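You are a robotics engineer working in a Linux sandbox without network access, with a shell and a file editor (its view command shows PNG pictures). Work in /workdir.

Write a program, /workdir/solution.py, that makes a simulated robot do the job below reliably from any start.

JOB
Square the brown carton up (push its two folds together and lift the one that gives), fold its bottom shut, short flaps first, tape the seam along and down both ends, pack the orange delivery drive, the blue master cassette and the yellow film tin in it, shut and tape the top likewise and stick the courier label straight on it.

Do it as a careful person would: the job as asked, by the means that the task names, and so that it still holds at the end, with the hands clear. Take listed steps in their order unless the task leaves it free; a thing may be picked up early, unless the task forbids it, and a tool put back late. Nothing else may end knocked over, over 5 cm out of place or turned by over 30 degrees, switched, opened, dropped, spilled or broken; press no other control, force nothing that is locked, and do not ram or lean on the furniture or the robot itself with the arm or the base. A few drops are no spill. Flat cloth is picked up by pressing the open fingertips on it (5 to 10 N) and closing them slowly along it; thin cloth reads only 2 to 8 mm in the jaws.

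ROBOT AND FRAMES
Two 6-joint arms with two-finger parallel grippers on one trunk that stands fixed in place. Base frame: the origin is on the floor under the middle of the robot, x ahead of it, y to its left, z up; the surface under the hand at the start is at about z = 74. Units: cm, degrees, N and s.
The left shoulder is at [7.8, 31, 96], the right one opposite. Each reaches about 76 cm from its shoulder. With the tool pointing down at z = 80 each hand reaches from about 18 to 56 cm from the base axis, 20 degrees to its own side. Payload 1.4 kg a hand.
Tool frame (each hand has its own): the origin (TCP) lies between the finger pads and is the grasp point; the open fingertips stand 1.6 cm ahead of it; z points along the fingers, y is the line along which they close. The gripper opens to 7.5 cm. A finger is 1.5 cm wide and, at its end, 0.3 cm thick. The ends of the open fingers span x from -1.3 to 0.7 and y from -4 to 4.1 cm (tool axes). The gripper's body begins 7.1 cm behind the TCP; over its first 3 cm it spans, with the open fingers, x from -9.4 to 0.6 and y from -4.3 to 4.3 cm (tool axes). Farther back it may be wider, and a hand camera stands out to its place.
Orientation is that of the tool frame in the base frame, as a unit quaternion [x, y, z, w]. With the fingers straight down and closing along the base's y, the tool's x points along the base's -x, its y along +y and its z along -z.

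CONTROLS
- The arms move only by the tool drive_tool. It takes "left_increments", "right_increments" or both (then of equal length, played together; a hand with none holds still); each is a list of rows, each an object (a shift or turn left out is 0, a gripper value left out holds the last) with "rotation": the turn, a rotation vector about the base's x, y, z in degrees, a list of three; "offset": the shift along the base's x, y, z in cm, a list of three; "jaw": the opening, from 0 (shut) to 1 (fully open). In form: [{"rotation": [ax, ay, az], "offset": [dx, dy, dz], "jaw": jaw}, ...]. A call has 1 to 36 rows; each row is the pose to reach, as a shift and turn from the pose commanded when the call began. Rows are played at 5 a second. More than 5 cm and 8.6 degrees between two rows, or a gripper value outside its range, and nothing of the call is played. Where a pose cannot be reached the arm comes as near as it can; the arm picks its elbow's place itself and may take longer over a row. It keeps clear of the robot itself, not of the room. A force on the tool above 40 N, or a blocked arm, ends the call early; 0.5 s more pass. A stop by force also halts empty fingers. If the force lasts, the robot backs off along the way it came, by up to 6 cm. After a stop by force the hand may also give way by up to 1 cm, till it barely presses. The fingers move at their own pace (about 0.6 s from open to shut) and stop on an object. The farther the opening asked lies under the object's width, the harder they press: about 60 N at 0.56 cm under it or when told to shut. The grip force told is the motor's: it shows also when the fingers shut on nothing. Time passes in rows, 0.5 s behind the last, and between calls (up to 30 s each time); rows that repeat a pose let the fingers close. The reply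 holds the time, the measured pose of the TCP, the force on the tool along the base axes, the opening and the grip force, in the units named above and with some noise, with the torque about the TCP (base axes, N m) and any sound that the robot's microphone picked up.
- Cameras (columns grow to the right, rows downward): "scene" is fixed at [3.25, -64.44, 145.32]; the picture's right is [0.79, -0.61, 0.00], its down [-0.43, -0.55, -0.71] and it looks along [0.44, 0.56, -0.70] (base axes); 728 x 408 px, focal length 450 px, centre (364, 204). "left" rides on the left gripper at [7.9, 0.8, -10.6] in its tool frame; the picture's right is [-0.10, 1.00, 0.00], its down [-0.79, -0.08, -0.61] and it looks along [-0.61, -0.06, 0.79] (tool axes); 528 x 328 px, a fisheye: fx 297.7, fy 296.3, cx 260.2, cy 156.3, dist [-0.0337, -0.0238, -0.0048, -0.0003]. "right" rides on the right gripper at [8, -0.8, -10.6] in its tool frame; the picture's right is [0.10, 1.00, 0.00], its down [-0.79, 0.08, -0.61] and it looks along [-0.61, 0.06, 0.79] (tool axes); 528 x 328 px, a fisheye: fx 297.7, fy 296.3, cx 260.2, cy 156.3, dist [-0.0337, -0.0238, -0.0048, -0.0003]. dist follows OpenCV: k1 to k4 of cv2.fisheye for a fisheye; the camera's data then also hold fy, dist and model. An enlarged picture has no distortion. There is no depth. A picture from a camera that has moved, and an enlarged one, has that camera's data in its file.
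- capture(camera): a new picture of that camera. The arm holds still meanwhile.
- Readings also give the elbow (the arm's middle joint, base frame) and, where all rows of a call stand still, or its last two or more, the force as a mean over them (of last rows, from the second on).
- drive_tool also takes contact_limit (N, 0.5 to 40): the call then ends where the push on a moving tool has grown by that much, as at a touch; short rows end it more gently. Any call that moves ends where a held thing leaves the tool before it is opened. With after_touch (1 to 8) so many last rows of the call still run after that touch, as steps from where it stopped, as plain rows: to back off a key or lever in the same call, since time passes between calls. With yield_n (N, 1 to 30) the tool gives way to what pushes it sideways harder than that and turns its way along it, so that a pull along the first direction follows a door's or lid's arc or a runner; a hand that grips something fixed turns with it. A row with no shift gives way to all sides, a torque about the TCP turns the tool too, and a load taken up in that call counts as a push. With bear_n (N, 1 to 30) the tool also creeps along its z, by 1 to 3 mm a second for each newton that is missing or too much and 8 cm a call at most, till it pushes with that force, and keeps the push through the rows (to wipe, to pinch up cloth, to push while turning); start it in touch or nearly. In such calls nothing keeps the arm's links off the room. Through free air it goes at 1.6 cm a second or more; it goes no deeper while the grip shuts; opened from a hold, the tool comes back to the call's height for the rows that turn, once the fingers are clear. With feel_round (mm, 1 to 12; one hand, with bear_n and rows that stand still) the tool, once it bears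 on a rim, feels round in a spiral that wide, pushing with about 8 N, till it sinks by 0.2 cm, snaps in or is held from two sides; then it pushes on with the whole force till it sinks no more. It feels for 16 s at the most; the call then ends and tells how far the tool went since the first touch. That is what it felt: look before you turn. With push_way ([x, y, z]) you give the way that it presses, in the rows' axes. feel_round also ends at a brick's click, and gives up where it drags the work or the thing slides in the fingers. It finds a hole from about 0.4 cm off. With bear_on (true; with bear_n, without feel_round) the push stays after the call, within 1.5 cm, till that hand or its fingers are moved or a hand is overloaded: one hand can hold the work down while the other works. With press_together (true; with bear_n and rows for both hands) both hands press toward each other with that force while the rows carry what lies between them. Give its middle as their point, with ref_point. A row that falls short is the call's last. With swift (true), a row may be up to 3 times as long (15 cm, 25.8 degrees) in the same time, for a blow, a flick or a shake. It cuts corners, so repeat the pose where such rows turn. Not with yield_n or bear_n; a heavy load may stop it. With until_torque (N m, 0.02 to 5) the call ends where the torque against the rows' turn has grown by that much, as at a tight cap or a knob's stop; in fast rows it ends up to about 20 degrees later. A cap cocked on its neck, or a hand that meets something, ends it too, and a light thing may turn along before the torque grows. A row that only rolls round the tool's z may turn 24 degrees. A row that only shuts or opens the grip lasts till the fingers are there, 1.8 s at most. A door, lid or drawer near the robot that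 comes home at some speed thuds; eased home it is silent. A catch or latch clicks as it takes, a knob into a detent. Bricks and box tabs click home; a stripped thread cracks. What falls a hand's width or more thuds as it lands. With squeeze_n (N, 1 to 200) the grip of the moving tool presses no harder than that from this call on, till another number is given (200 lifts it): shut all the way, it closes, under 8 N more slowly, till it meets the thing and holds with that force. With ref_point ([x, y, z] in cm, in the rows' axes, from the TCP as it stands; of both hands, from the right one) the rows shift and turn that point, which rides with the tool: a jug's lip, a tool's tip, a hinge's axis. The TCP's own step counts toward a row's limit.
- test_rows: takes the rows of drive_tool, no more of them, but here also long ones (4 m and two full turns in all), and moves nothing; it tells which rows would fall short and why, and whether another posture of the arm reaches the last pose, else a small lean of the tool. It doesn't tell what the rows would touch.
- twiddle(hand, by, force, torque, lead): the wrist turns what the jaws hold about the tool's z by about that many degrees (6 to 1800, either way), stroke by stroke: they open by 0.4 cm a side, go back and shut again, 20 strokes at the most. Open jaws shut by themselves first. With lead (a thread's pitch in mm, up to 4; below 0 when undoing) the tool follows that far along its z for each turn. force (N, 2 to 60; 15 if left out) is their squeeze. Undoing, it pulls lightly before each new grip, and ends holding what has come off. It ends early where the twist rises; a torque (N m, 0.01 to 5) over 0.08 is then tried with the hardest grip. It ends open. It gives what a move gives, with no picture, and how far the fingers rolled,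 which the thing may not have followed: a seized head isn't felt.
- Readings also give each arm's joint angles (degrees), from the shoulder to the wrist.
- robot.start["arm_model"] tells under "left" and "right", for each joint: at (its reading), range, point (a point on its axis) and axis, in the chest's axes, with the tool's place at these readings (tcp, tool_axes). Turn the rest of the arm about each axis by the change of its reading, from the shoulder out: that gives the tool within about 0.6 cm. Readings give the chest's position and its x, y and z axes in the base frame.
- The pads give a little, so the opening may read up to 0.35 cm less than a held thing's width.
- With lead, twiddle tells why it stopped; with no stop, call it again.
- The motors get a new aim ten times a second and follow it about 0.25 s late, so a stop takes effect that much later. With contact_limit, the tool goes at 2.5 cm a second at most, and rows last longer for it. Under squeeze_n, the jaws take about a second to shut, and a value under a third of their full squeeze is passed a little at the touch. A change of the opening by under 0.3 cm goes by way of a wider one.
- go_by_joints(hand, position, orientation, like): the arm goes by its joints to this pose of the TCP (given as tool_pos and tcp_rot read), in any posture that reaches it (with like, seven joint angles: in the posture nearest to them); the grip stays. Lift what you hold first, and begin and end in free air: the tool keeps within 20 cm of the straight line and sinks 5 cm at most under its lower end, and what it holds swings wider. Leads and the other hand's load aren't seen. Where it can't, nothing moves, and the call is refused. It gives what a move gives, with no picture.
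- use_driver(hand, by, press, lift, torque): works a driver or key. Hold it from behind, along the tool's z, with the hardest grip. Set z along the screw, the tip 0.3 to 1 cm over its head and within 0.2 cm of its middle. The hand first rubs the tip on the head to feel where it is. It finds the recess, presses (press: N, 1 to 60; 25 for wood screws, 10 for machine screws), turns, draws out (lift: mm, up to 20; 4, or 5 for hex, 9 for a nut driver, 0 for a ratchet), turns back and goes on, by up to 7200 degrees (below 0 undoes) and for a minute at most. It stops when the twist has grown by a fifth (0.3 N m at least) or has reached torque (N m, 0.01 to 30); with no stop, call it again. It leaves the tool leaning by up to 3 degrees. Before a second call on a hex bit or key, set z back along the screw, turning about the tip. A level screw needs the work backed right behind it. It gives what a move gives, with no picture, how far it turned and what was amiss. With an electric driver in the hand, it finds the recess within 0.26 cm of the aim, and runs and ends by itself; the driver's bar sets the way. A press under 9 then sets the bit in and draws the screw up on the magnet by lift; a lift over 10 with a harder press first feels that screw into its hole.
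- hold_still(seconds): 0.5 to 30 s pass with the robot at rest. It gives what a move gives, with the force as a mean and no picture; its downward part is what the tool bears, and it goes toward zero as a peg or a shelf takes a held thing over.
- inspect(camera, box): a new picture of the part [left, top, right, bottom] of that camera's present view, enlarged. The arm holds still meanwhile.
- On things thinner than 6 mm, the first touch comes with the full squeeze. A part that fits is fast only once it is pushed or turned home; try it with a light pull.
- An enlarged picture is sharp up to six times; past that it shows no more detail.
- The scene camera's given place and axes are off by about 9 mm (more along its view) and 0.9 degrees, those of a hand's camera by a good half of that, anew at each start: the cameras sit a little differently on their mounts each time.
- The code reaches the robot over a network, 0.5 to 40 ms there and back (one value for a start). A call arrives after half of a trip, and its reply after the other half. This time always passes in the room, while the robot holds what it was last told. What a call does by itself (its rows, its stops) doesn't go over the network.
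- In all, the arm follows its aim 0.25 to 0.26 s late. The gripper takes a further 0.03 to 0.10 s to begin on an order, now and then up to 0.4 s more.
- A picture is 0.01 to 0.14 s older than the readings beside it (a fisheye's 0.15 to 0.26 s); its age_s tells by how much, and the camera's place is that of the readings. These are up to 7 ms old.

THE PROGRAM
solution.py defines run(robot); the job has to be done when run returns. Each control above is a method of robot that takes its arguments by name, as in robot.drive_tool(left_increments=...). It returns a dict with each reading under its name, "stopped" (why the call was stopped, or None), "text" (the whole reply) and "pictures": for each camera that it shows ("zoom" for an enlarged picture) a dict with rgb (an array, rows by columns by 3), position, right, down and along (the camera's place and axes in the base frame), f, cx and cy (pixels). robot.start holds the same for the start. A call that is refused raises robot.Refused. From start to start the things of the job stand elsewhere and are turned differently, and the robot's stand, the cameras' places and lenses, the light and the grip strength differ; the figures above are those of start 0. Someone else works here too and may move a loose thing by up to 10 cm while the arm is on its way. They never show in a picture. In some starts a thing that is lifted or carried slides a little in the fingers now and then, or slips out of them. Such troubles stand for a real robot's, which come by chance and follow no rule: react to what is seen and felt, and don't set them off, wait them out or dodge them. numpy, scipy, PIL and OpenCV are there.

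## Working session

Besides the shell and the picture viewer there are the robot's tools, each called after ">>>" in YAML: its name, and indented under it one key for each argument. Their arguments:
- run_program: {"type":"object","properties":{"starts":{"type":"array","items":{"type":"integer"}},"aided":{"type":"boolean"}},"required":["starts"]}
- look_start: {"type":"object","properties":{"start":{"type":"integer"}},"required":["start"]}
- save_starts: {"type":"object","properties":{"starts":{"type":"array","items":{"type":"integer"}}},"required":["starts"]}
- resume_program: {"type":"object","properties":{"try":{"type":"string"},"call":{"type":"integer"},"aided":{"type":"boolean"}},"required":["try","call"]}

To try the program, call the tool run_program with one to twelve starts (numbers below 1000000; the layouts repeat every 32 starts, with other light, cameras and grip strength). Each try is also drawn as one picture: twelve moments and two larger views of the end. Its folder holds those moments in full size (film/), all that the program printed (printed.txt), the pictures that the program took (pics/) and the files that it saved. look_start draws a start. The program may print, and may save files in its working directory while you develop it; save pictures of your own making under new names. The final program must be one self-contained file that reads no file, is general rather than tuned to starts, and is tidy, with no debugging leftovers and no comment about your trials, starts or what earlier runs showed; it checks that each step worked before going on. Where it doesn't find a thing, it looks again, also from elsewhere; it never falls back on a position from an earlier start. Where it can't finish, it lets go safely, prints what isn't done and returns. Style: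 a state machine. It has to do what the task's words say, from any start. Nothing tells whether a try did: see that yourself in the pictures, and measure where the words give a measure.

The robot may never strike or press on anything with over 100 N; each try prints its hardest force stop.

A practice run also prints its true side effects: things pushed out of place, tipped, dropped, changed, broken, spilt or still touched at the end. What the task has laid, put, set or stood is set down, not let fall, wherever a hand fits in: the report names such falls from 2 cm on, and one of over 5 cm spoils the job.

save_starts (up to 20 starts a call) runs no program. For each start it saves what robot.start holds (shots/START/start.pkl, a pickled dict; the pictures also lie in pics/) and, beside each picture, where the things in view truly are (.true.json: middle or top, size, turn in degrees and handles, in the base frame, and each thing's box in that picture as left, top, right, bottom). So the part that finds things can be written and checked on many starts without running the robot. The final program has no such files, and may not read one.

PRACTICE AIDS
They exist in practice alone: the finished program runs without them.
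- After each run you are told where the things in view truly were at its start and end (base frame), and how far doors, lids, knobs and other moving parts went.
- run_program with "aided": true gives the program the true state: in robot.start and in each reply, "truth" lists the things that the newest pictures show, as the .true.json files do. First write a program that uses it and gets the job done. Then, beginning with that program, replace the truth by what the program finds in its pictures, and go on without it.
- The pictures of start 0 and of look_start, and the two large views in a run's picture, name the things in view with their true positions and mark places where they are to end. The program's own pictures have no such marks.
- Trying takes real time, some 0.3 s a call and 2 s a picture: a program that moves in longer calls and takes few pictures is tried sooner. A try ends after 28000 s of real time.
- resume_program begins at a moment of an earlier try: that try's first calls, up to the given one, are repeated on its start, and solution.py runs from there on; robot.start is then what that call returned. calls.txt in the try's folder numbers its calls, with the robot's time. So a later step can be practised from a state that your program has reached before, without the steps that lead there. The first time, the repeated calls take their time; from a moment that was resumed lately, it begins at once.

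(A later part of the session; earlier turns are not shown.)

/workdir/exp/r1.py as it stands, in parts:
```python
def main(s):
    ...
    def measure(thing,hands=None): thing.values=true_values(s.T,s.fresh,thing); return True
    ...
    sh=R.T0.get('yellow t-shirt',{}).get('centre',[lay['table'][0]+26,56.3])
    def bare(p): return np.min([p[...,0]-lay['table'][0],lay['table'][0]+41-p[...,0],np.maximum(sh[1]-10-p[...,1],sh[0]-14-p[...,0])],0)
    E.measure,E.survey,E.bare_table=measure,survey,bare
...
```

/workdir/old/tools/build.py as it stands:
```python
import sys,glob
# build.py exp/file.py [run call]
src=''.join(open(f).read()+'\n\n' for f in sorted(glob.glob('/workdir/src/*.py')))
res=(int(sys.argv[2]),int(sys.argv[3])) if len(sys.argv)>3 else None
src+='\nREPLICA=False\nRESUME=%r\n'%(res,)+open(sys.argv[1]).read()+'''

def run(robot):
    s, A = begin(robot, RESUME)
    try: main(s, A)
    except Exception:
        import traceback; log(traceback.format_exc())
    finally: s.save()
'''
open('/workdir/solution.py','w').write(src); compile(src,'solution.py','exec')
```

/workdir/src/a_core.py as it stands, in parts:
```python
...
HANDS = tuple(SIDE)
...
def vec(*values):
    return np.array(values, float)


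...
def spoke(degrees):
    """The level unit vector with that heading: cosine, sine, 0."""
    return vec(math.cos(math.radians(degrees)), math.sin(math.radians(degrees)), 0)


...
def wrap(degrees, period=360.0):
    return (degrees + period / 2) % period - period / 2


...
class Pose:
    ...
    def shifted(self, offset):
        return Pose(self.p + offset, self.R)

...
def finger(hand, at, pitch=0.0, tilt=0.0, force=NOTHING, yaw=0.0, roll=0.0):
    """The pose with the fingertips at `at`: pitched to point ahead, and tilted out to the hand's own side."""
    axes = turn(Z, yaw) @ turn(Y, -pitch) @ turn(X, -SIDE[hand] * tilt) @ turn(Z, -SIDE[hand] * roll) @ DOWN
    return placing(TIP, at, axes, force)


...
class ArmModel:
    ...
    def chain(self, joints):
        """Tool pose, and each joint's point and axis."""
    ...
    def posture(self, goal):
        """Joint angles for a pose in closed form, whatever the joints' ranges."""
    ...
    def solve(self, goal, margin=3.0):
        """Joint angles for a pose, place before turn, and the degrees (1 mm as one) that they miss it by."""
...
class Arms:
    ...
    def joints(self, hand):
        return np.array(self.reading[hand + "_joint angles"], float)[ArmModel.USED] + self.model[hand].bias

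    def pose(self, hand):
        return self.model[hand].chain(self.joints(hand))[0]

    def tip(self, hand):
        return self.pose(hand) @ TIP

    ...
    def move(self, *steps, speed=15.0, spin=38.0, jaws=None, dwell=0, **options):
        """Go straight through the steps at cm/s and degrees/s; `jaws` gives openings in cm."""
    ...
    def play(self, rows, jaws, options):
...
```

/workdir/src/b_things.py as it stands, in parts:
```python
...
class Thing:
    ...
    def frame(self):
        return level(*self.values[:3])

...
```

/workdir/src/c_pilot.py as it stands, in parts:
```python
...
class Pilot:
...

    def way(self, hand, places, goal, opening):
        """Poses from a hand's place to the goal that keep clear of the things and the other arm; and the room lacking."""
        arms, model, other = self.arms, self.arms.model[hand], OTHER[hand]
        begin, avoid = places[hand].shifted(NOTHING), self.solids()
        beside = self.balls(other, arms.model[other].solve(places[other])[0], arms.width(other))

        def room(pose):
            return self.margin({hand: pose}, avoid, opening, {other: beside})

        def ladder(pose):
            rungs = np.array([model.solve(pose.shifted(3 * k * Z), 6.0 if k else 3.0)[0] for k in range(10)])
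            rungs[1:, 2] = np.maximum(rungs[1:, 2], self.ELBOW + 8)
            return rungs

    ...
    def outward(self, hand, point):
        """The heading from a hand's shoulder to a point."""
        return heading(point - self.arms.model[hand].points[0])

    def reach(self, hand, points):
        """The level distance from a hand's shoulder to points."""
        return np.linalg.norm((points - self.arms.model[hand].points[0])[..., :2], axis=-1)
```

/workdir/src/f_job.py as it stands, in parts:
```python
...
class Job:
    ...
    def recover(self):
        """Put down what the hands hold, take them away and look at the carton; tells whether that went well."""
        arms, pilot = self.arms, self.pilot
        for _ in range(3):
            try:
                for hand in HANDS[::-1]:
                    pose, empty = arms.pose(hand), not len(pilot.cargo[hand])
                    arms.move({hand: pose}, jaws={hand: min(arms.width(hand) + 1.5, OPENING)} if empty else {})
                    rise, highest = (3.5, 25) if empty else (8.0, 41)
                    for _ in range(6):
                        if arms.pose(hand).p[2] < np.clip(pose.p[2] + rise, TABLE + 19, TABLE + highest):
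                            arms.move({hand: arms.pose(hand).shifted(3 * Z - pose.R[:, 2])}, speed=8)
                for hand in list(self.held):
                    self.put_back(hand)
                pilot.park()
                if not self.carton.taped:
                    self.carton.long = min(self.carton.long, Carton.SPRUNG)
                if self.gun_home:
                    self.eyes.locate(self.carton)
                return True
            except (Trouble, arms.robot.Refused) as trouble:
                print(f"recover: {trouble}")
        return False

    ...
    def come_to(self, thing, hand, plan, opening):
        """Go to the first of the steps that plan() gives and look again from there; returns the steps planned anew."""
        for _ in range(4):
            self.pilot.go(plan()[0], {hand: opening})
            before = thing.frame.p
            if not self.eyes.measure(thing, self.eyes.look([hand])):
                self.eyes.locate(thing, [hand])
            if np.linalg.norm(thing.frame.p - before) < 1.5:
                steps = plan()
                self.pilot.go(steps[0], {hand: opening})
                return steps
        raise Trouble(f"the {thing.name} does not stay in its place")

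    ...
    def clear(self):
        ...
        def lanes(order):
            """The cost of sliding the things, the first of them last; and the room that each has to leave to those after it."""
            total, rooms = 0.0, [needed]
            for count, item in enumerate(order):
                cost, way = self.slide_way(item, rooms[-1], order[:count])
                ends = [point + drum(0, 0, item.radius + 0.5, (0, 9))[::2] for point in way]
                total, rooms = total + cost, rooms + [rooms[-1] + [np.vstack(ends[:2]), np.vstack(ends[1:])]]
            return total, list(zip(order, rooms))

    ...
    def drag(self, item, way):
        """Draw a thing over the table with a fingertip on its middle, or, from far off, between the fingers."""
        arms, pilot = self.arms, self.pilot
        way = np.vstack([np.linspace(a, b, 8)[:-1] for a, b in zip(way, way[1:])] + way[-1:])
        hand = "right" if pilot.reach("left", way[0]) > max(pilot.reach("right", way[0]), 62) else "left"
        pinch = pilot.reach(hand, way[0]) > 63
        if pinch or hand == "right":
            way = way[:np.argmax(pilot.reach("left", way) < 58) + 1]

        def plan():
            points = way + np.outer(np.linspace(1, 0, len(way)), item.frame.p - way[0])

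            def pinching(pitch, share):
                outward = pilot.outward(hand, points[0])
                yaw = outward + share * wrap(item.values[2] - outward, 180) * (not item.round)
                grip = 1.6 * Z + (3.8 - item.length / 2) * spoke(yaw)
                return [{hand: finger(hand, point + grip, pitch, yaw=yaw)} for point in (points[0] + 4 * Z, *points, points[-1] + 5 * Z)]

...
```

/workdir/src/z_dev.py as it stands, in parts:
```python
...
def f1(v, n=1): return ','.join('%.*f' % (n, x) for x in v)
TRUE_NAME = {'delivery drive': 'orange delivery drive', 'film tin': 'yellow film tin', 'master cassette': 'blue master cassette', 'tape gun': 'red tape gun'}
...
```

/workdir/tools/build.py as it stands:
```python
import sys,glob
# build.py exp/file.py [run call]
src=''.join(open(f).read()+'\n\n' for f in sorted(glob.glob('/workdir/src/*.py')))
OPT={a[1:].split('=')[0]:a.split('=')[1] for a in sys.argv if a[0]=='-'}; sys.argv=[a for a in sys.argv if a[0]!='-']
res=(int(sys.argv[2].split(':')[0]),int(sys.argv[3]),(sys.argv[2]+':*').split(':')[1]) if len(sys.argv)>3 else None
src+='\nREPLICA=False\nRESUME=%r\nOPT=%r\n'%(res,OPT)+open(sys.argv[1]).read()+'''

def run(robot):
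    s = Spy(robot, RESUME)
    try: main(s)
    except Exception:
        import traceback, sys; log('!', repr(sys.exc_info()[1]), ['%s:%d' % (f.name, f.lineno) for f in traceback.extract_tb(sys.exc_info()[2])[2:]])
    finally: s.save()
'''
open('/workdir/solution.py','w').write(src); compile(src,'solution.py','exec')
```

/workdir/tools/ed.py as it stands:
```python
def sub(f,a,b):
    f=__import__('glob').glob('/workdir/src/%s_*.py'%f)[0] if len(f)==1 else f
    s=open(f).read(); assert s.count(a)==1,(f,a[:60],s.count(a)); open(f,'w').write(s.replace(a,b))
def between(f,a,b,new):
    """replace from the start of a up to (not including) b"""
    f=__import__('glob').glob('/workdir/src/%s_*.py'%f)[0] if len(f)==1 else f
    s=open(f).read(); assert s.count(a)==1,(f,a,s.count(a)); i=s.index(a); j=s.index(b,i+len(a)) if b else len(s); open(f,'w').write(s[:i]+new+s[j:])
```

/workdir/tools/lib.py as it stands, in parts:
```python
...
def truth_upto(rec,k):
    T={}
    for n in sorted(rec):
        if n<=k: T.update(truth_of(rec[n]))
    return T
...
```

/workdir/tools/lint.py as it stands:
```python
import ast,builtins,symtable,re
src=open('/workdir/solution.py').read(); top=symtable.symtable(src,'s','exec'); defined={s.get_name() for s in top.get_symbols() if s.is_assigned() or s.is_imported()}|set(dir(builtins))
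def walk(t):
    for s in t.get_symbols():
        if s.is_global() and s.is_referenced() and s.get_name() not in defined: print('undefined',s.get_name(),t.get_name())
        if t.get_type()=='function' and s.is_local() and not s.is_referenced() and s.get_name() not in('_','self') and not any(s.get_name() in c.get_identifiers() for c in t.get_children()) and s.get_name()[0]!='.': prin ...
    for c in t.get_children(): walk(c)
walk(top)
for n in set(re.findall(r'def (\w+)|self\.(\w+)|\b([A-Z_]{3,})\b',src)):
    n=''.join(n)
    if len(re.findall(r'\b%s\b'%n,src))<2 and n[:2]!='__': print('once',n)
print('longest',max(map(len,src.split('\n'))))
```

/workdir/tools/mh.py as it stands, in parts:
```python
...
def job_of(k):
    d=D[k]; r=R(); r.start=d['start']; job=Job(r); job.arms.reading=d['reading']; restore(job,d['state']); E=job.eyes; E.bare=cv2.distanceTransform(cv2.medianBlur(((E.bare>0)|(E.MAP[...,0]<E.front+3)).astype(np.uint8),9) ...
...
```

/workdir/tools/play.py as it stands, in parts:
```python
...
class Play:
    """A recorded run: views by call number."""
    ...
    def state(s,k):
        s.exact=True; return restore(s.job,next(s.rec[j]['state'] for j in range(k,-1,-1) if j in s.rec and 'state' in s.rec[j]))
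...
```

```bash
cd /workdir && python3 - <<'E'
import sys; sys.argv=['x']; __name__='x'
exec(open('/workdir/tools/mh.py').read())
j=job_of((82,58)); m=j.arms.model['left']
for r in range(60,74,2):
    p=m.points[0]*(1,1,0)+r*spoke(-25)+75.6*Z; row='%d draw '%r
    for lean in (35,40):
        P=finger('left',p,lean,0,-5*Z,-25); q=m.posture(P); row+='%.0f/%.0f '%(q[2],m.posture(P.shifted(3.5*Z))[2])
    row+='pinch '
    for off in (0,15,30,45,60,90):
        q=m.posture(finger('left',p,50,yaw=-25+off)); row+='%.0f '%q[2]
    print(row)
E
cat runs/08[02]*/shares.txt | grep -v "area\|feel\|lag" | awk '{n=$2; s=($2=="carton")?$3:$4; b=int(s*10); c[n" "b]++} END{for(k in c) print k,c[k]}' | sort | tr '\n' ';'
```

```text
60 draw 64/62 74/73 pinch 89 86 79 66 38 19 
62 draw 52/50 64/63 pinch 81 79 71 55 19 19 
64 draw 35/31 53/51 pinch 72 70 61 40 19 19 
66 draw 19/19 35/32 pinch 63 59 48 19 19 19 
68 draw 19/19 19/19 pinch 50 46 26 19 19 19 
70 draw 19/19 19/19 pinch 31 19 19 19 19 19 
72 draw 19/19 19/19 pinch 19 19 19 19 19 19 
carton 4 2;carton 5 3;carton 6 34;carton 7 147;carton 8 165;carton 9 76;delivery 6 2;delivery 7 16;delivery 8 71;delivery 9 41;film 0 2;film 1 3;film 10 3;film 4 1;film 5 1;film 6 5;film 7 6;film 8 25;film 9 117;label 2 5;label 3 3;label 4 1;label 5 11;label 6 33;label 7 1;master 0 11;master 10 28;master 4 2;master 6 1;master 7 9;master 8 20;master 9 86;tape 4 2;tape 5 22;tape 6 106;tape 7 89;tape 8 10;
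```

```bash
cd /workdir && cat > tools/jt.py <<'E'
import sys
exec(open('/workdir/tools/play.py').read())
run,st,a,b=map(int,sys.argv[1:5]); P=Play(run,st); P.state(b); name=TRUE_NAME[next(n for n in TRUE_NAME if sys.argv[5] in n)]; last=None
for k in range(a,b):
    r=P.rec.get(k)
    if r and r['name'] in('drive_tool','go_by_joints'):
        y=P.A.reading=r['reply']; c=f1(truth_upto(P.rec,k)[name]['centre'])
        print(k,*['%s%d %s J%s F%s w%.1f'%(h[0],len(r['args'][h+'_increments']),f1(P.A.tip(h)-74*Z,1),f1(P.A.joints(h)[1:4],0),f1(y[h+'_force'],0),y[h+'_width']) for h in HANDS if h+'_increments' in r['args']], 'STOP' if y['stopped'] else '', c if c!=last else ''); last=c
E
python3 tools/jt.py 76 40 92 150 tin
```

```text
92 l1 50.1,35.2,1.7 J39,103,16 F1,1,2 w0.0  70.9,-5.2,75.0
93 l2 49.2,35.0,4.8 J35,101,24 F-1,0,-1 w0.0  
94 l2 44.7,34.5,11.2 J30,92,49 F-4,-1,-1 w7.5  
97 l4 33.6,36.2,20.8 J-2,110,59 F4,1,2 w7.5  
98 r13 72.1,-5.0,5.7 J77,34,16 F-8,-4,2 w7.5  
101 r1 73.9,-4.0,5.7 J84,23,16 F3,2,-0 w7.5  
104 r3 65.5,-7.2,7.6 J63,49,28 F7,2,-0 w7.5  
107 r2 72.5,-4.3,6.0 J82,24,21 F-6,-3,2 w7.5  
110 r3 63.8,-7.6,7.6 J58,59,23 F5,2,-1 w7.5  
113 r3 73.2,-4.2,5.9 J86,17,23 F-3,-0,0 w7.5  
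114 r4 73.0,-4.2,2.0 J90,18,19 F-2,-0,1 w7.5  
115 r1 73.1,-4.2,2.0 J89,19,17 F-0,1,0 w5.4  71.1,-5.2,75.1
116 r24 57.7,13.1,2.1 J70,57,1 F-2,-3,0 w5.4  56.4,11.8,75.1
117 r1 57.7,13.1,2.1 J70,57,1 F0,-0,0 w7.5  56.3,11.9,75.0
118 r2 57.3,12.7,6.0 J65,56,8 F6,4,-3 w7.5  
119 r15 34.2,-35.6,21.2 J-2,109,59 F4,-1,0 w7.5  
120 l8 52.4,13.6,10.6 J55,49,65 F-7,3,-1 w7.5  
123 l2 55.9,11.8,4.7 J52,71,34 F-2,1,-0 w0.0  
126 l1 55.9,11.8,4.8 J52,71,34 F0,0,-1 w0.0  
127 l4 55.2,11.9,2.0 J55,72,32 F-5,2,8 w0.0  
128 l1 55.1,12.0,1.9 J55,72,32 F-1,0,8 w0.0  56.4,11.9,75.0
129 l19 41.5,39.0,2.1 J29,118,17 F1,2,1 w0.0  42.8,38.9,75.0
130 l1 41.4,39.1,2.1 J29,118,17 F1,0,3 w0.0  
131 l2 40.4,38.8,5.4 J24,116,25 F0,0,-2 w0.0  
132 l2 36.8,38.0,10.1 J16,114,41 F-4,-2,-1 w7.5  
135 l10 34.7,-3.1,15.5 J27,87,46 F-2,4,-1 w7.5  
136 r4 31.3,-22.6,19.1 J-2,114,59 F3,1,1 w7.5  
142 l5 52.1,-8.2,4.5 J62,56,30 F-7,5,2 w0.0  
143 r5 43.8,-28.4,4.7 J27,113,23 F-4,-1,1 w0.0  
144 l15 45.4,3.6,4.3 J42,91,25 F1,-1,-2 w0.0 r15 45.8,-18.3,4.9 J32,106,23 F2,2,-1 w0.0  
145 l5 33.1,4.6,18.5 J22,86,62 F-3,5,-2 w7.5  
146 r5 30.9,-15.7,18.8 J3,109,58 F3,1,1 w7.5  
```

```bash
cd /workdir && cat > tmp/e.py <<'E'
import sys; sys.path.insert(0,'tools')
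from ed import *
between('c','''        def ladder(pose):''','        ends = [','''        def ladder(pose):
            return np.array([model.solve(pose)[0]] + [self.bent(hand, pose.shifted(3 * k * Z)) for k in range(1, 10)])

''')
sub('c','''    def way(self, hand''','''    def bent(self, hand, pose):
        """Joint angles for a pose, with the hand drawn toward the shoulder as far as it takes to keep the elbow bent."""
        joints = self.arms.model[hand].solve(pose, 6.0)[0]
        return joints + max(self.ELBOW + 8 - joints[2], 0) * vec(0, -0.5, 1, -0.5, 0, 0)

    def way(self, hand''')
sub('f','''                            arms.move({hand: arms.pose(hand).shifted(3 * Z - pose.R[:, 2])}, speed=8)
''','''                            joints = pilot.bent(hand, arms.pose(hand).shifted(3 * Z - pose.R[:, 2]))
                            arms.move({hand: arms.model[hand].chain(joints)[0]}, speed=8)
''')
sub('f','''            before = thing.frame.p
            if not self.eyes.measure(''','''            before, grazing = thing.frame.p, self.arms.aim[hand].R[2, 2] > -0.75
            if grazing or not self.eyes.measure(''')
sub('f','''        pinch = pilot.reach(hand, way[0]) > 63
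''','''        askew = 0 if item.round else wrap(item.values[2] - pilot.outward(hand, way[0]), 180)
        pinch = pilot.reach(hand, way[0]) > 63 and abs(askew) < 50
''')
sub('f','''                outward = pilot.outward(hand, points[0])
                yaw = outward + share * wrap(item.values[2] - outward, 180) * (not item.round)
''','''                yaw = pilot.outward(hand, points[0]) + share * askew
''')
E
python3 tmp/e.py; python3 tools/lint.py | grep -v unused; (time python3 tools/rrun.py exp/r1.py -q 4) 2>&1 | tail -30 | cut -c1-200; cat tools/rrun.py
```

```text
once LACK
once BORDER_CONSTANT
once INTER_NEAREST
once inspect_ends
once ROOM
once REFUSED
longest 314
WARNING: Nan, Inf or huge value in QACC at DOF 16. The simulation is unstable. Time = 33.0040.

4 ROOM -3833.0 .lookout.plan {'hand': 'left', 'share': 1.0, 'yaw': 0, 'pitch': 40} ; ROOM -3859.2 .lookout.plan {'hand': 'right', 'share': 1.0, 'yaw': 0, 'pitch': 40} ; #28 stopped: force stop left q[

real	0m12.754s
user	0m13.731s
sys	0m0.136s
# rrun.py exp.py start[:seed[:err]] ... [-q] [k=v]
import sys; exec(open('/workdir/tools/replica.py').read())
os.chdir('/workdir/tmp'); quiet='-q' in sys.argv; PAR={a.split('=')[0]:float(a.split('=')[1]) for a in sys.argv if '=' in a and a[0]!='-'}; OPT={a[1:].split('=')[0]:a.split('=')[1] for a in sys.argv if '=' in a and a[0]=='-'}
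OUT=[]
def log(*a): OUT.append(' '.join(str(x) for x in a))
def snap(s,c,cm=22,az=-150,el=25):
    if not quiet: s._r.view(c,az,el,span=cm*1.2)
RESUME=None; REPLICA=True
exec(compile(open('/workdir/'+sys.argv[1]).read(),sys.argv[1],'exec'))
def one(a):
    OUT.clear(); v=a.split(':'); R=Replica(int(v[0]),int(v[1]) if len(v)>1 else 0,float(v[2]) if len(v)>2 else float(len(v)>1),**PAR)
    s=Spy(R)
    try: main(s)
    except Exception as e:
        import traceback; log('!',repr(e),['%s:%d'%(f.name,f.lineno) for f in traceback.extract_tb(sys.exc_info()[2])[3:]])
    if R.frames: mont(R.frames,'/workdir/tmp/a.png',cols=min(4,len(R.frames)))
    return '\n'.join(['== %s %s'%(a,' '.join('%s %.3g'%kv for kv in R.P.items()))]+OUT) if not quiet else a+' '+' ; '.join(l.strip() for l in OUT if l.startswith('!') or 'stopped' in l or ('-h' in sys.argv and 'HIT' in l) or 'ROOM' in l)
import multiprocessing as mp
with mp.Pool(2) as p:
    for o in p.imap(one,[a for a in sys.argv[2:] if a[0].isdigit()]): print(o,flush=True)
```

```bash
cd /workdir && python3 tools/rrun.py exp/r1.py 4 2>&1 | head -12 | cut -c1-220
```

```text
WARNING: Nan, Inf or huge value in QACC at DOF 16. The simulation is unstable. Time = 33.0040.

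== 4 mu 1.15 tor 0.001 fr 1.15 crease 1.02 mass 0.07 wall 0.45 mut 0.425
#5 t8 == survey cpu1 L[14.4,8.7,8.8] F0,1,0 w7.5|  box 46.4,-7.4,74.6 y4 r0 p90 th2
#14 t19 == turn_gun cpu1 L[14.7,8.9,9.0] F0,0,-0 w7.5|  box 46.4,-7.4,74.6 y4 r0 p90 th2
#14 t19 == plan cpu0 L[14.7,8.9,9.0] F0,0,-0 w7.5|  box 46.4,-7.4,74.6 y4 r0 p90 th2
  flat 44.0,-3.0 tape 44.0,-5.0 -28 pack 43.0,8.0 60
#20 t23 == clear cpu2  box 46.4,-7.4,74.6 y4 r0 p90 th2
   ['42,32', '40,42', '51,39']
  ROOM -3833.0 .lookout.plan {'hand': 'left', 'share': 1.0, 'yaw': 0, 'pitch': 40}
  ROOM -3859.2 .lookout.plan {'hand': 'right', 'share': 1.0, 'yaw': 0, 'pitch': 40}
  #28 stopped: force stop left q[-16.  72.  23.  30.  90.  -0.]
```

```bash
cd /workdir && sed -i "s/np.min(\[p\[...,0\]-lay\['table'\]\[0\],/np.min([/" exp/r1.py && (time python3 tools/rrun.py exp/r1.py -q 4 5 7 9) 2>&1 | cut -c1-700
```

```text
4 #25 stopped: force stop left q[35. 51. 91.  2. 88.  0.] ; ! Trouble('force stop left q[35. 51. 91.  2. 88.  0.]') ['lay_out:405', 'move:162', 'move:291', 'play:306']
5 ! done t583 n366
7 #25 stopped: force stop left q[ 42.  38. 106.  18.  90.  -0.] ; ! Trouble('force stop left q[ 42.  38. 106.  18.  90.  -0.]') ['lay_out:405', 'move:162', 'move:291', 'play:306']
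9 #350 stopped: force stop right q[-23.  29. 123.   0.  77. -25.] ; ! Trouble('force stop right q[-23.  29. 123.   0.  77. -25.]') ['tidy:946', 'slide_gun:729', 'move:162', 'move:291', 'play:306']

real	1m30.159s
user	2m46.320s
sys	0m0.318s
```

```bash
cd /workdir && (SRC=old/src_082 python3 tools/rrun.py exp/r1.py -q 4 7 -u=lay_out) 2>&1 | cut -c1-500;  python3 tools/rrun.py exp/r1.py 7 -u=lay_out -t=lay_out+,go 2>&1 | tail -14 | cut -c1-200; sed -n 395,406p src/f_job.py
```

```text
4 ! done t36 n27
7 #23 stopped: force stop left q[ 42.  38. 106.  18.  90.  -0.] ; ! Trouble('force stop left q[ 42.  38. 106.  18.  90.  -0.]') ['lay_out:396', 'move:162', 'move:291', 'play:306']
== 7 mu 1.15 tor 0.001 fr 1.15 crease 1.02 mass 0.07 wall 0.45 mut 0.425
  #1 LACK 11 lookout left
#5 t9 == survey cpu1  box 39.8,-9.2,74.6 y11 r0 p90 th2
#14 t19 == turn_gun cpu1  box 39.8,-9.2,74.6 y11 r0 p90 th2
#14 t19 == plan cpu0  box 39.8,-9.2,74.6 y11 r0 p90 th2
  flat 44.0,-1.0 tape 44.0,-5.0 -28 pack 38.0,3.0 60
#20 t23 == clear cpu2  box 39.8,-9.2,74.6 y11 r0 p90 th2
   ['50,36', '48,26', '36,26']
#25 t31 lay_o  box 115.0,-64.4,245.0 y2 r-2 p83 th77 bot -1/6/0/0
  #26 stopped: force stop left q[ 41.  42. 105.   0.  91.  -0.]
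  #26 STOP row 0 F[ 84. -86.  99.] {('table', 'gun_heel'), ('table', 'gun_nose'), ('table', 'gun_plate')}
#26 t31 lay_o  box 416.8,-292.8,604.1 y33 r54 p31 th55 bot 0/6/0/-1
! Trouble('force stop left q[ 41.  42. 105.   0.  91.  -0.]') ['lay_out:405', 'move:162', 'move:291', 'play:306']
            def frames(aside):
                return [begin.shifted(aside).toward(self.flat_place, share) for share in np.linspace(0, 1, 6)]

            def room(aside):
                return min(2.0, *(others.distance(frame @ outline).min() for frame in frames(aside))) - 0.05 * np.abs(aside).sum()

            way = [begin] + frames(max(slab((0, -3), (1, 4, 7), [0]), key=room))
            over, *steps = together(*(self.drawing(carton, hand, [frame @ vec(0, 11 * side - 6.5, 0.8) for frame in way])
                                      for hand, side in SIDE.items()))
            self.pilot.go(over, dict.fromkeys(HANDS, 0))
            self.arms.move(*steps, speed=8)
            carton.values[:3] = *self.flat_place.p[:2], heading(self.flat_place.R[:, 1])
```

```bash
cd /workdir && cp -r src old/src_083 && python3 tools/build.py exp/a2.py
```

```text
(no output)
```

>>> run_program:
  starts: [58,59,128,130,131,132,135,136,137,139,146,158]
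  aided: true

```text
start 58: the program ran to its end; ended at 840 s after 584 calls; force stops 0; side effects: none; picture: runs/083_start58/film.png
truly, at the start (base frame, cm): brown carton middle [49.8, -23.1, 74.2], turned -79.0 degrees; orange delivery drive middle [36.8, 9.5, 75.0], turned -60.0 degrees; brown carton inside top [45.7, -23.9, 80.8], turned -79.0 degrees; blue master cassette middle [42.1, -2.0, 74.8], turned -179.0 degrees; yellow film tin middle [51.8, 7.8, 75.0], turned 96.0 degrees; courier label middle [63.2, 5.7, 81.5], turned -66.0 degrees; brown carton left bottom flap middle [41.5, -21.1, 74.8], turned to 0.0 degrees (shut 90.0, open 0.0); yellow t-shirt middle [52.8, 46.3, 77.2], its own corners (two of the hem, then the upper outer ends) [[50.4, 43.6, 74.1], [51.4, 49.4, 74.1], [49.9, 55.4, 74.1], [57.4, 41.6, 74.1]], the middle of its top edge [54.0, 48.0, 79.8], 20% lying open; brown carton front bottom flap middle [41.8, -24.6, 74.2], turned to 0.0 degrees (shut 90.0, open 0.0); brown carton left wall middle [49.1, -19.7, 74.8], turned to 2.0 degrees (shut 90.0, open 0.0); brown carton back bottom flap middle [44.3, -37.4, 75.0], turned to 0.0 degrees (shut 90.0, open 0.0); brown carton left top flap middle [56.7, -18.2, 74.8], turned to 0.0 degrees (shut 90.0, open 0.0); brown carton front top flap middle [57.8, -21.6, 74.2], turned to 0.0 degrees (shut 90.0, open 0.0); brown carton back wall middle [52.3, -35.9, 75.0], turned to 178.0 degrees (shut 90.0, open 0.0); brown carton back top flap middle [60.3, -34.3, 75.0], turned to 0.0 degrees (shut 90.0, open 0.0)
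truly, at the end (base frame, cm): brown carton middle [45.7, 1.6, 79.0], turned -26.0 degrees; courier label middle [44.0, -4.5, 84.0], turned -116.0 degrees; yellow t-shirt middle [52.8, 46.3, 77.2], its own corners (two of the hem, then the upper outer ends) [[50.4, 43.6, 74.1], [51.4, 49.4, 74.1], [49.9, 55.4, 74.1], [57.4, 41.6, 74.1]], the middle of its top edge [54.0, 47.9, 79.8], 20% lying open; brown carton back wall middle [40.4, -10.7, 79.0], turned to 93.0 degrees (shut 90.0, open 0.0); brown carton back top flap middle [41.9, -7.8, 83.8], turned to 90.2 degrees (shut 90.0, open 0.0); red tape gun middle [48.9, -55.2, 76.9], turned -6.0 degrees; brown carton right top flap middle [49.2, -7.7, 83.4], turned to 90.0 degrees (shut 90.0, open 0.0); brown carton back bottom flap middle [41.9, -7.8, 74.2], turned to 90.0 degrees (shut 90.0, open 0.0); brown carton left top flap middle [37.0, -1.4, 83.4], turned to 90.0 degrees (shut 90.0, open 0.0); brown carton right wall middle [52.2, -9.1, 79.0], turned to 87.0 degrees (shut 90.0, open 0.0); brown carton front top flap middle [44.2, -1.4, 83.8], turned to 90.3 degrees (shut 90.0, open 0.0); brown carton left wall middle [33.9, -0.1, 79.0], turned to 87.0 degrees (shut 90.0, open 0.0)
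truly, parts that move: brown carton left bottom flap turns from 90 (shut) to 0 (open) degrees: 0 at the start, 0 to 159 on the way, 90.1 at the end; brown carton front bottom flap turns from 90 (shut) to 0 (open) degrees: 0 at the start, -2.1 to 90.6 on the way, 90 at the end; brown carton left wall turns from 90 (shut) to 0 (open) degrees: 2 at the start, 2 to 111.7 on the way, 87 at the end; brown carton back bottom flap turns from 90 (shut) to 0 (open) degrees: 0 at the start, -1.6 to 90.6 on the way, 90 at the end; brown carton left top flap turns from 90 (shut) to 0 (open) degrees: 0 at the start, 0 to 159.2 on the way, 90 at the end; brown carton front top flap turns from 90 (shut) to 0 (open) degrees: 0 at the start, -1.2 to 90.4 on the way, 90.3 at the end; brown carton back wall turns from 90 (shut) to 0 (open) degrees: 178 at the start, 68.3 to 178 on the way, 93 at the end; brown carton back top flap turns from 90 (shut) to 0 (open) degrees: 0 at the start, -1.5 to 90.4 on the way, 90.2 at the end

start 59: the program ran to its end; ended at 854 s after 618 calls; force stops 0; side effects: none; picture: runs/083_start59/film.png
truly, at the start (base frame, cm): brown carton middle [45.3, -11.0, 74.2], turned -86.0 degrees; orange delivery drive middle [44.4, 7.1, 75.0], turned -75.0 degrees; brown carton inside top [41.1, -11.3, 80.8], turned -86.0 degrees; blue master cassette middle [57.3, 5.3, 74.8], turned 113.0 degrees; yellow film tin middle [55.7, 22.7, 75.0], turned -143.0 degrees; courier label middle [77.0, 11.0, 81.5], turned -114.0 degrees; brown carton left bottom flap middle [37.3, -8.1, 74.8], turned to 0.0 degrees (shut 90.0, open 0.0); brown carton front bottom flap middle [37.2, -11.6, 74.2], turned to 0.0 degrees (shut 90.0, open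 0.0); brown carton back bottom flap middle [38.2, -24.6, 75.0], turned to 0.0 degrees (shut 90.0, open 0.0); brown carton left wall middle [45.1, -7.5, 74.8], turned to 2.0 degrees (shut 90.0, open 0.0); brown carton right bottom flap middle [38.9, -28.1, 74.4], turned to -0.0 degrees (shut 90.0, open 0.0); brown carton back wall middle [46.3, -24.0, 75.0], turned to 178.0 degrees (shut 90.0, open 0.0); brown carton right wall middle [46.6, -27.5, 74.4], turned to 2.0 degrees (shut 90.0, open 0.0); brown carton left top flap middle [52.8, -6.9, 74.8], turned to 0.0 degrees (shut 90.0, open 0.0); brown carton front top flap middle [53.4, -10.4, 74.2], turned to 0.0 degrees (shut 90.0, open 0.0); brown carton back top flap middle [54.4, -23.3, 75.0], turned to 0.0 degrees (shut 90.0, open 0.0)
truly, at the end (base frame, cm): brown carton middle [49.8, 2.6, 79.0], turned -34.0 degrees; courier label middle [46.5, -3.6, 84.0], turned -125.0 degrees; brown carton back wall middle [43.0, -8.9, 79.0], turned to 93.0 degrees (shut 90.0, open 0.0); brown carton back top flap middle [44.8, -6.1, 83.8], turned to 90.2 degrees (shut 90.0, open 0.0); red tape gun middle [58.3, -44.3, 76.9], turned 6.0 degrees; brown carton right top flap middle [52.0, -7.0, 83.3], turned to 91.7 degrees (shut 90.0, open 0.0); brown carton left wall middle [37.9, 2.5, 79.0], turned to 87.0 degrees (shut 90.0, open 0.0); brown carton right wall middle [54.9, -8.7, 79.0], turned to 87.0 degrees (shut 90.0, open 0.0); brown carton left top flap middle [40.7, 0.8, 83.4], turned to 90.0 degrees (shut 90.0, open 0.0); brown carton back bottom flap middle [44.8, -6.1, 74.2], turned to 90.0 degrees (shut 90.0, open 0.0); yellow t-shirt middle [62.8, 56.3, 77.2], its own corners (two of the hem, then the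 upper outer ends) [[60.4, 53.6, 74.1], [61.4, 59.4, 74.1], [59.9, 65.4, 74.1], [67.4, 51.6, 74.1]], the middle of its top edge [64.0, 58.0, 79.8], 20% lying open; brown carton front top flap middle [48.0, -0.1, 83.8], turned to 90.3 degrees (shut 90.0, open 0.0)
truly, parts that move: brown carton left bottom flap turns from 90 (shut) to 0 (open) degrees: 0 at the start, 0 to 161.4 on the way, 90 at the end; brown carton front bottom flap turns from 90 (shut) to 0 (open) degrees: 0 at the start, -2.2 to 90.8 on the way, 90 at the end; brown carton back bottom flap turns from 90 (shut) to 0 (open) degrees: 0 at the start, -2.2 to 90.8 on the way, 90 at the end; brown carton left wall turns from 90 (shut) to 0 (open) degrees: 2 at the start, 2 to 113.4 on the way, 87 at the end; brown carton right bottom flap turns from 90 (shut) to 0 (open) degrees: -0 at the start, -0 to 158.4 on the way, 89.8 at the end; brown carton back wall turns from 90 (shut) to 0 (open) degrees: 178 at the start, 66.6 to 178 on the way, 93 at the end; brown carton right wall turns from 90 (shut) to 0 (open) degrees: 2 at the start, 2 to 113.4 on the way, 87 at the end; brown carton left top flap turns from 90 (shut) to 0 (open) degrees: 0 at the start, 0 to 157.5 on the way, 90 at the end

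start 128: the program ran to its end; ended at 898 s after 642 calls; force stops 0; side effects: none; picture: runs/083_start128/film.png
truly, at the start (base frame, cm): orange delivery drive middle [34.5, 9.1, 75.0], turned -132.0 degrees; brown carton inside top [35.9, -14.0, 80.8], turned -121.0 degrees; blue master cassette middle [55.0, -1.7, 74.8], turned 68.0 degrees; yellow film tin middle [45.7, 2.4, 75.0], turned -41.0 degrees; courier label middle [58.1, 12.9, 81.5], turned -97.0 degrees; brown carton back wall middle [32.8, -27.3, 75.0], turned to 178.0 degrees (shut 90.0, open 0.0); brown carton back bottom flap middle [25.9, -23.1, 75.0], turned to 0.0 degrees (shut 90.0, open 0.0); brown carton right wall middle [31.0, -30.4, 74.4], turned to 2.0 degrees (shut 90.0, open 0.0); brown carton right bottom flap middle [24.4, -26.4, 74.4], turned to -0.0 degrees (shut 90.0, open 0.0); brown carton back top flap middle [39.8, -31.5, 75.0], turned to 0.0 degrees (shut 90.0, open 0.0); brown carton front bottom flap middle [32.6, -12.0, 74.2], turned to 0.0 degrees (shut 90.0, open 0.0); brown carton left wall middle [41.3, -13.2, 74.8], turned to 2.0 degrees (shut 90.0, open 0.0); brown carton left bottom flap middle [34.7, -9.2, 74.8], turned to 0.0 degrees (shut 90.0, open 0.0); brown carton right top flap middle [37.7, -34.3, 74.4], turned to -0.0 degrees (shut 90.0, open 0.0); brown carton front top flap middle [46.5, -20.4, 74.2], turned to 0.0 degrees (shut 90.0, open 0.0); brown carton left top flap middle [48.0, -17.2, 74.8], turned to 0.0 degrees (shut 90.0, open 0.0)
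truly, at the end (base frame, cm): brown carton middle [45.5, 1.8, 79.0], turned -26.0 degrees; courier label middle [43.9, -4.6, 84.0], turned -116.0 degrees; red tape gun middle [42.0, -43.9, 76.9], turned 7.0 degrees; yellow t-shirt middle [47.8, 56.3, 77.2], its own corners (two of the hem, then the upper outer ends) [[45.4, 53.6, 74.1], [46.4, 59.4, 74.1], [44.9, 65.4, 74.1], [52.4, 51.6, 74.1]], the middle of its top edge [49.0, 58.0, 79.8], 20% lying open; brown carton back wall middle [40.2, -10.5, 79.0], turned to 93.0 degrees (shut 90.0, open 0.0); brown carton back top flap middle [41.7, -7.5, 83.8], turned to 90.2 degrees (shut 90.0, open 0.0); brown carton right top flap middle [49.0, -7.5, 83.4], turned to 90.0 degrees (shut 90.0, open 0.0); brown carton back bottom flap middle [41.7, -7.5, 74.2], turned to 90.0 degrees (shut 90.0, open 0.0); brown carton left top flap middle [36.8, -1.2, 83.4], turned to 90.0 degrees (shut 90.0, open 0.0); brown carton right wall middle [52.0, -8.9, 79.0], turned to 87.0 degrees (shut 90.0, open 0.0); brown carton front top flap middle [44.0, -1.2, 83.8], turned to 90.3 degrees (shut 90.0, open 0.0); brown carton left wall middle [33.7, 0.1, 79.0], turned to 87.0 degrees (shut 90.0, open 0.0); label feeder middle [61.4, 12.5, 77.7], turned -97.0 degrees; carton leaflet middle [72.9, -21.5, 87.3], turned -90.0 degrees
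truly, parts that move: brown carton back wall turns from 90 (shut) to 0 (open) degrees: 178 at the start, 67.5 to 178 on the way, 93 at the end; brown carton back bottom flap turns from 90 (shut) to 0 (open) degrees: 0 at the start, -3 to 90.6 on the way, 90 at the end; brown carton right wall turns from 90 (shut) to 0 (open) degrees: 2 at the start, 2 to 112.5 on the way, 87 at the end; brown carton right bottom flap turns from 90 (shut) to 0 (open) degrees: -0 at the start, -0 to 158.2 on the way, 89.8 at the end; brown carton back top flap turns from 90 (shut) to 0 (open) degrees: 0 at the start, -1.3 to 90.4 on the way, 90.2 at the end; brown carton front bottom flap turns from 90 (shut) to 0 (open) degrees: 0 at the start, -2.2 to 90.6 on the way, 90.2 at the end; brown carton left wall turns from 90 (shut) to 0 (open) degrees: 2 at the start, 2 to 112.6 on the way, 87 at the end; brown carton left bottom flap turns from 90 (shut) to 0 (open) degrees: 0 at the start, 0 to 159.4 on the way, 89.6 at the end

start 130: the program ran to its end; ended at 829 s after 576 calls; force stops 0; side effects: none; picture: runs/083_start130/film.png
truly, at the start (base frame, cm): brown carton middle [39.4, -21.0, 74.2], turned -83.0 degrees; orange delivery drive middle [31.7, -2.7, 75.0], turned -84.0 degrees; brown carton inside top [35.2, -21.5, 80.8], turned -83.0 degrees; blue master cassette middle [40.3, -2.5, 74.8], turned -101.0 degrees; yellow film tin middle [49.2, -4.3, 75.0], turned 149.0 degrees; courier label middle [57.5, 8.2, 81.5], turned -79.0 degrees; brown carton left bottom flap middle [31.3, -18.4, 74.8], turned to 0.0 degrees (shut 90.0, open 0.0); brown carton front bottom flap middle [31.3, -22.0, 74.2], turned to 0.0 degrees (shut 90.0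, open 0.0); brown carton left wall middle [39.0, -17.5, 74.8], turned to 2.0 degrees (shut 90.0, open 0.0); brown carton back bottom flap middle [32.8, -34.9, 75.0], turned to 0.0 degrees (shut 90.0, open 0.0); brown carton back wall middle [40.9, -33.9, 75.0], turned to 178.0 degrees (shut 90.0, open 0.0); brown carton right bottom flap middle [33.6, -38.3, 74.4], turned to -0.0 degrees (shut 90.0, open 0.0); brown carton left top flap middle [46.7, -16.6, 74.8], turned to 0.0 degrees (shut 90.0, open 0.0); brown carton right wall middle [41.3, -37.4, 74.4], turned to 2.0 degrees (shut 90.0, open 0.0); brown carton front top flap middle [47.5, -20.1, 74.2], turned to 0.0 degrees (shut 90.0, open 0.0); brown carton back top flap middle [49.0, -33.0, 75.0], turned to 0.0 degrees (shut 90.0, open 0.0)
truly, at the end (base frame, cm): brown carton middle [46.4, -0.2, 79.0], turned -26.0 degrees; courier label middle [44.7, -6.3, 84.0], turned -115.0 degrees; yellow t-shirt middle [47.8, 46.3, 77.2], its own corners (two of the hem, then the upper outer ends) [[45.4, 43.6, 74.1], [46.4, 49.4, 74.1], [44.9, 55.4, 74.1], [52.4, 41.6, 74.1]], the middle of its top edge [49.0, 48.0, 79.8], 20% lying open; brown carton back wall middle [41.0, -12.4, 79.0], turned to 93.0 degrees (shut 90.0, open 0.0); red tape gun middle [42.2, -57.1, 76.9], turned 3.0 degrees; brown carton back top flap middle [42.5, -9.5, 83.8], turned to 90.1 degrees (shut 90.0, open 0.0); brown carton left top flap middle [37.6, -3.1, 83.4], turned to 89.8 degrees (shut 90.0, open 0.0); brown carton back bottom flap middle [42.5, -9.5, 74.2], turned to 90.0 degrees (shut 90.0, open 0.0); brown carton right wall middle [52.8, -10.8, 79.0], turned to 87.0 degrees (shut 90.0, open 0.0); brown carton front top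 flap middle [44.9, -3.1, 83.8], turned to 89.9 degrees (shut 90.0, open 0.0); brown carton left wall middle [34.6, -1.8, 79.0], turned to 87.0 degrees (shut 90.0, open 0.0); carton leaflet middle [71.7, -25.0, 87.3], turned -88.0 degrees; label feeder middle [60.8, 8.8, 77.7], turned -79.0 degrees
truly, parts that move: brown carton left bottom flap turns from 90 (shut) to 0 (open) degrees: 0 at the start, 0 to 158.8 on the way, 90 at the end; brown carton front bottom flap turns from 90 (shut) to 0 (open) degrees: 0 at the start, -2.6 to 90.6 on the way, 90.1 at the end; brown carton left wall turns from 90 (shut) to 0 (open) degrees: 2 at the start, 2 to 112.3 on the way, 87 at the end; brown carton back bottom flap turns from 90 (shut) to 0 (open) degrees: 0 at the start, -1.6 to 90.6 on the way, 90 at the end; brown carton back wall turns from 90 (shut) to 0 (open) degrees: 178 at the start, 67.7 to 178 on the way, 93 at the end; brown carton right bottom flap turns from 90 (shut) to 0 (open) degrees: -0 at the start, -0 to 157.8 on the way, 89.7 at the end; brown carton left top flap turns from 90 (shut) to 0 (open) degrees: 0 at the start, 0 to 159 on the way, 89.8 at the end; brown carton right wall turns from 90 (shut) to 0 (open) degrees: 2 at the start, 2 to 112.3 on the way, 87 at the end

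start 131: the program ran to its end; ended at 844 s after 621 calls; force stops 0; side effects: none; picture: runs/083_start131/film.png
truly, at the start (base frame, cm): brown carton middle [37.7, -13.8, 74.2], turned -84.0 degrees; orange delivery drive middle [43.4, 7.9, 75.0], turned -42.0 degrees; brown carton inside top [33.5, -14.2, 80.8], turned -84.0 degrees; blue master cassette middle [49.4, 21.2, 74.8], turned -108.0 degrees; yellow film tin middle [61.1, -10.7, 75.0], turned -32.0 degrees; courier label middle [58.8, 19.6, 81.5], turned -76.0 degrees; brown carton front bottom flap middle [29.6, -14.7, 74.2], turned to 0.0 degrees (shut 90.0, open 0.0); brown carton left bottom flap middle [29.6, -11.1, 74.8], turned to 0.0 degrees (shut 90.0, open 0.0); brown carton back bottom flap middle [31.1, -27.6, 75.0], turned to 0.0 degrees (shut 90.0, open 0.0); brown carton left wall middle [37.3, -10.3, 74.8], turned to 2.0 degrees (shut 90.0, open 0.0); brown carton back wall middle [39.1, -26.7, 75.0], turned to 178.0 degrees (shut 90.0, open 0.0); brown carton left top flap middle [45.0, -9.4, 74.8], turned to 0.0 degrees (shut 90.0, open 0.0); brown carton front top flap middle [45.8, -12.8, 74.2], turned to 0.0 degrees (shut 90.0, open 0.0); yellow t-shirt middle [52.8, 56.3, 77.2], its own corners (two of the hem, then the upper outer ends) [[50.4, 53.6, 74.1], [51.4, 59.4, 74.1], [49.9, 65.4, 74.1], [57.4, 51.6, 74.1]], the middle of its top edge [54.0, 58.0, 79.8], 20% lying open; brown carton back top flap middle [47.2, -25.8, 75.0], turned to 0.0 degrees (shut 90.0, open 0.0); red tape gun middle [48.6, -42.8, 76.9], turned 12.0 degrees
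truly, at the end (base frame, cm): brown carton middle [40.6, -10.3, 79.0], turned 155.0 degrees; courier label middle [44.1, -4.2, 84.0], turned -114.0 degrees; red tape gun middle [48.7, -42.9, 76.9], turned 13.0 degrees; brown carton front top flap middle [42.0, -7.3, 83.8], turned to 90.3 degrees (shut 90.0, open 0.0); yellow t-shirt middle [52.8, 56.3, 77.2], its own corners (two of the hem, then the upper outer ends) [[50.4, 53.6, 74.1], [51.4, 59.4, 74.1], [49.9, 65.4, 74.1], [57.4, 51.6, 74.1]], the middle of its top edge [54.0, 58.0, 79.8], 20% lying open; brown carton left top flap middle [49.5, -7.2, 83.4], turned to 90.0 degrees (shut 90.0, open 0.0); label feeder middle [62.1, 20.4, 77.7], turned -76.0 degrees; brown carton right top flap middle [37.1, -1.3, 83.4], turned to 90.0 degrees (shut 90.0, open 0.0); brown carton front bottom flap middle [42.0, -7.3, 74.2], turned to 90.0 degrees (shut 90.0, open 0.0); brown carton left wall middle [52.6, -8.5, 79.0], turned to 89.1 degrees (shut 90.0, open 0.0); brown carton right wall middle [34.1, 0.1, 79.0], turned to 89.1 degrees (shut 90.0, open 0.0); brown carton back top flap middle [44.7, -1.1, 83.8], turned to 90.3 degrees (shut 90.0, open 0.0); brown carton back wall middle [46.0, 1.9, 79.0], turned to 90.9 degrees (shut 90.0, open 0.0)
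truly, parts that move: brown carton front bottom flap turns from 90 (shut) to 0 (open) degrees: 0 at the start, -1.5 to 90.6 on the way, 90 at the end; brown carton left bottom flap turns from 90 (shut) to 0 (open) degrees: 0 at the start, 0 to 158.5 on the way, 89.7 at the end; brown carton back bottom flap turns from 90 (shut) to 0 (open) degrees: 0 at the start, -1.4 to 90.5 on the way, 90.2 at the end; brown carton left wall turns from 90 (shut) to 0 (open) degrees: 2 at the start, 2 to 112.8 on the way, 89.1 at the end; brown carton back wall turns from 90 (shut) to 0 (open) degrees: 178 at the start, 67.2 to 178 on the way, 90.9 at the end; brown carton left top flap turns from 90 (shut) to 0 (open) degrees: 0 at the start, 0 to 156.8 on the way, 90 at the end; brown carton front top flap turns from 90 (shut) to 0 (open) degrees: 0 at the start, -1.4 to 90.5 on the way, 90.3 at the end; brown carton back top flap turns from 90 (shut) to 0 (open) degrees: 0 at the start, -1.2 to 90.5 on the way, 90.3 at the end

start 132: the program ran to its end; ended at 801 s after 579 calls; force stops 0; side effects: none; picture: runs/083_start132/film.png
truly, at the start (base frame, cm): brown carton middle [46.0, -0.9, 74.2], turned -86.0 degrees; orange delivery drive middle [39.8, 16.9, 75.0], turned -102.0 degrees; brown carton inside top [41.8, -1.2, 80.8], turned -86.0 degrees; blue master cassette middle [61.8, 4.5, 74.8], turned -85.0 degrees; yellow film tin middle [60.2, 14.8, 75.0], turned -172.0 degrees; courier label middle [68.3, 21.5, 81.5], turned -88.0 degrees; brown carton back bottom flap middle [38.8, -14.4, 75.0], turned to 0.0 degrees (shut 90.0, open 0.0); brown carton front bottom flap middle [37.8, -1.5, 74.2], turned to 0.0 degrees (shut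 90.0, open 0.0); brown carton back wall middle [46.9, -13.8, 75.0], turned to 178.0 degrees (shut 90.0, open 0.0); brown carton left bottom flap middle [38.0, 2.0, 74.8], turned to 0.0 degrees (shut 90.0, open 0.0); brown carton left wall middle [45.7, 2.6, 74.8], turned to 2.0 degrees (shut 90.0, open 0.0); brown carton back top flap middle [55.0, -13.2, 75.0], turned to 0.0 degrees (shut 90.0, open 0.0); brown carton front top flap middle [54.1, -0.3, 74.2], turned to 0.0 degrees (shut 90.0, open 0.0); brown carton left top flap middle [53.4, 3.2, 74.8], turned to 0.0 degrees (shut 90.0, open 0.0); red tape gun middle [53.1, -40.4, 76.9], turned 4.0 degrees; label feeder middle [71.5, 21.6, 77.7], turned -88.0 degrees
truly, at the end (base frame, cm): brown carton middle [42.4, -10.5, 79.0], turned 156.0 degrees; courier label middle [45.5, -4.1, 84.0], turned -112.0 degrees; red tape gun middle [53.3, -40.9, 76.9], turned 4.0 degrees; brown carton front top flap middle [43.7, -7.5, 83.8], turned to 90.2 degrees (shut 90.0, open 0.0); brown carton left top flap middle [51.3, -7.1, 83.4], turned to 89.9 degrees (shut 90.0, open 0.0); brown carton right top flap middle [38.7, -1.6, 83.4], turned to 89.9 degrees (shut 90.0, open 0.0); brown carton front bottom flap middle [43.7, -7.5, 74.2], turned to 90.0 degrees (shut 90.0, open 0.0); brown carton left wall middle [54.3, -8.4, 79.0], turned to 89.1 degrees (shut 90.0, open 0.0); brown carton back top flap middle [46.2, -1.2, 83.8], turned to 90.3 degrees (shut 90.0, open 0.0); brown carton right wall middle [35.6, -0.3, 79.0], turned to 89.1 degrees (shut 90.0, open 0.0); yellow t-shirt middle [57.8, 61.3, 77.2], its own corners (two of the hem, then the upper outer ends) [[55.4, 58.6, 74.1], [56.4, 64.4, 74.1], [54.9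, 70.4, 74.1], [62.4, 56.6, 74.1]], the middle of its top edge [59.0, 63.0, 79.8], 20% lying open; brown carton back wall middle [47.6, 1.8, 79.0], turned to 90.9 degrees (shut 90.0, open 0.0); label feeder middle [71.5, 21.6, 77.7], turned -88.0 degrees
truly, parts that move: brown carton back bottom flap turns from 90 (shut) to 0 (open) degrees: 0 at the start, -1.8 to 90.7 on the way, 90 at the end; brown carton front bottom flap turns from 90 (shut) to 0 (open) degrees: 0 at the start, -2.3 to 90.7 on the way, 90 at the end; brown carton back wall turns from 90 (shut) to 0 (open) degrees: 178 at the start, 67.7 to 178 on the way, 90.9 at the end; brown carton left bottom flap turns from 90 (shut) to 0 (open) degrees: 0 at the start, 0 to 159 on the way, 89.7 at the end; brown carton left wall turns from 90 (shut) to 0 (open) degrees: 2 at the start, 2 to 112.3 on the way, 89.1 at the end; brown carton back top flap turns from 90 (shut) to 0 (open) degrees: 0 at the start, -1.3 to 90.4 on the way, 90.3 at the end; brown carton front top flap turns from 90 (shut) to 0 (open) degrees: 0 at the start, -1.4 to 90.4 on the way, 90.2 at the end; brown carton left top flap turns from 90 (shut) to 0 (open) degrees: 0 at the start, 0 to 157.3 on the way, 89.9 at the end

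start 135: the program ran to its end; ended at 837 s after 591 calls; force stops 0; side effects: none; picture: runs/083_start135/film.png
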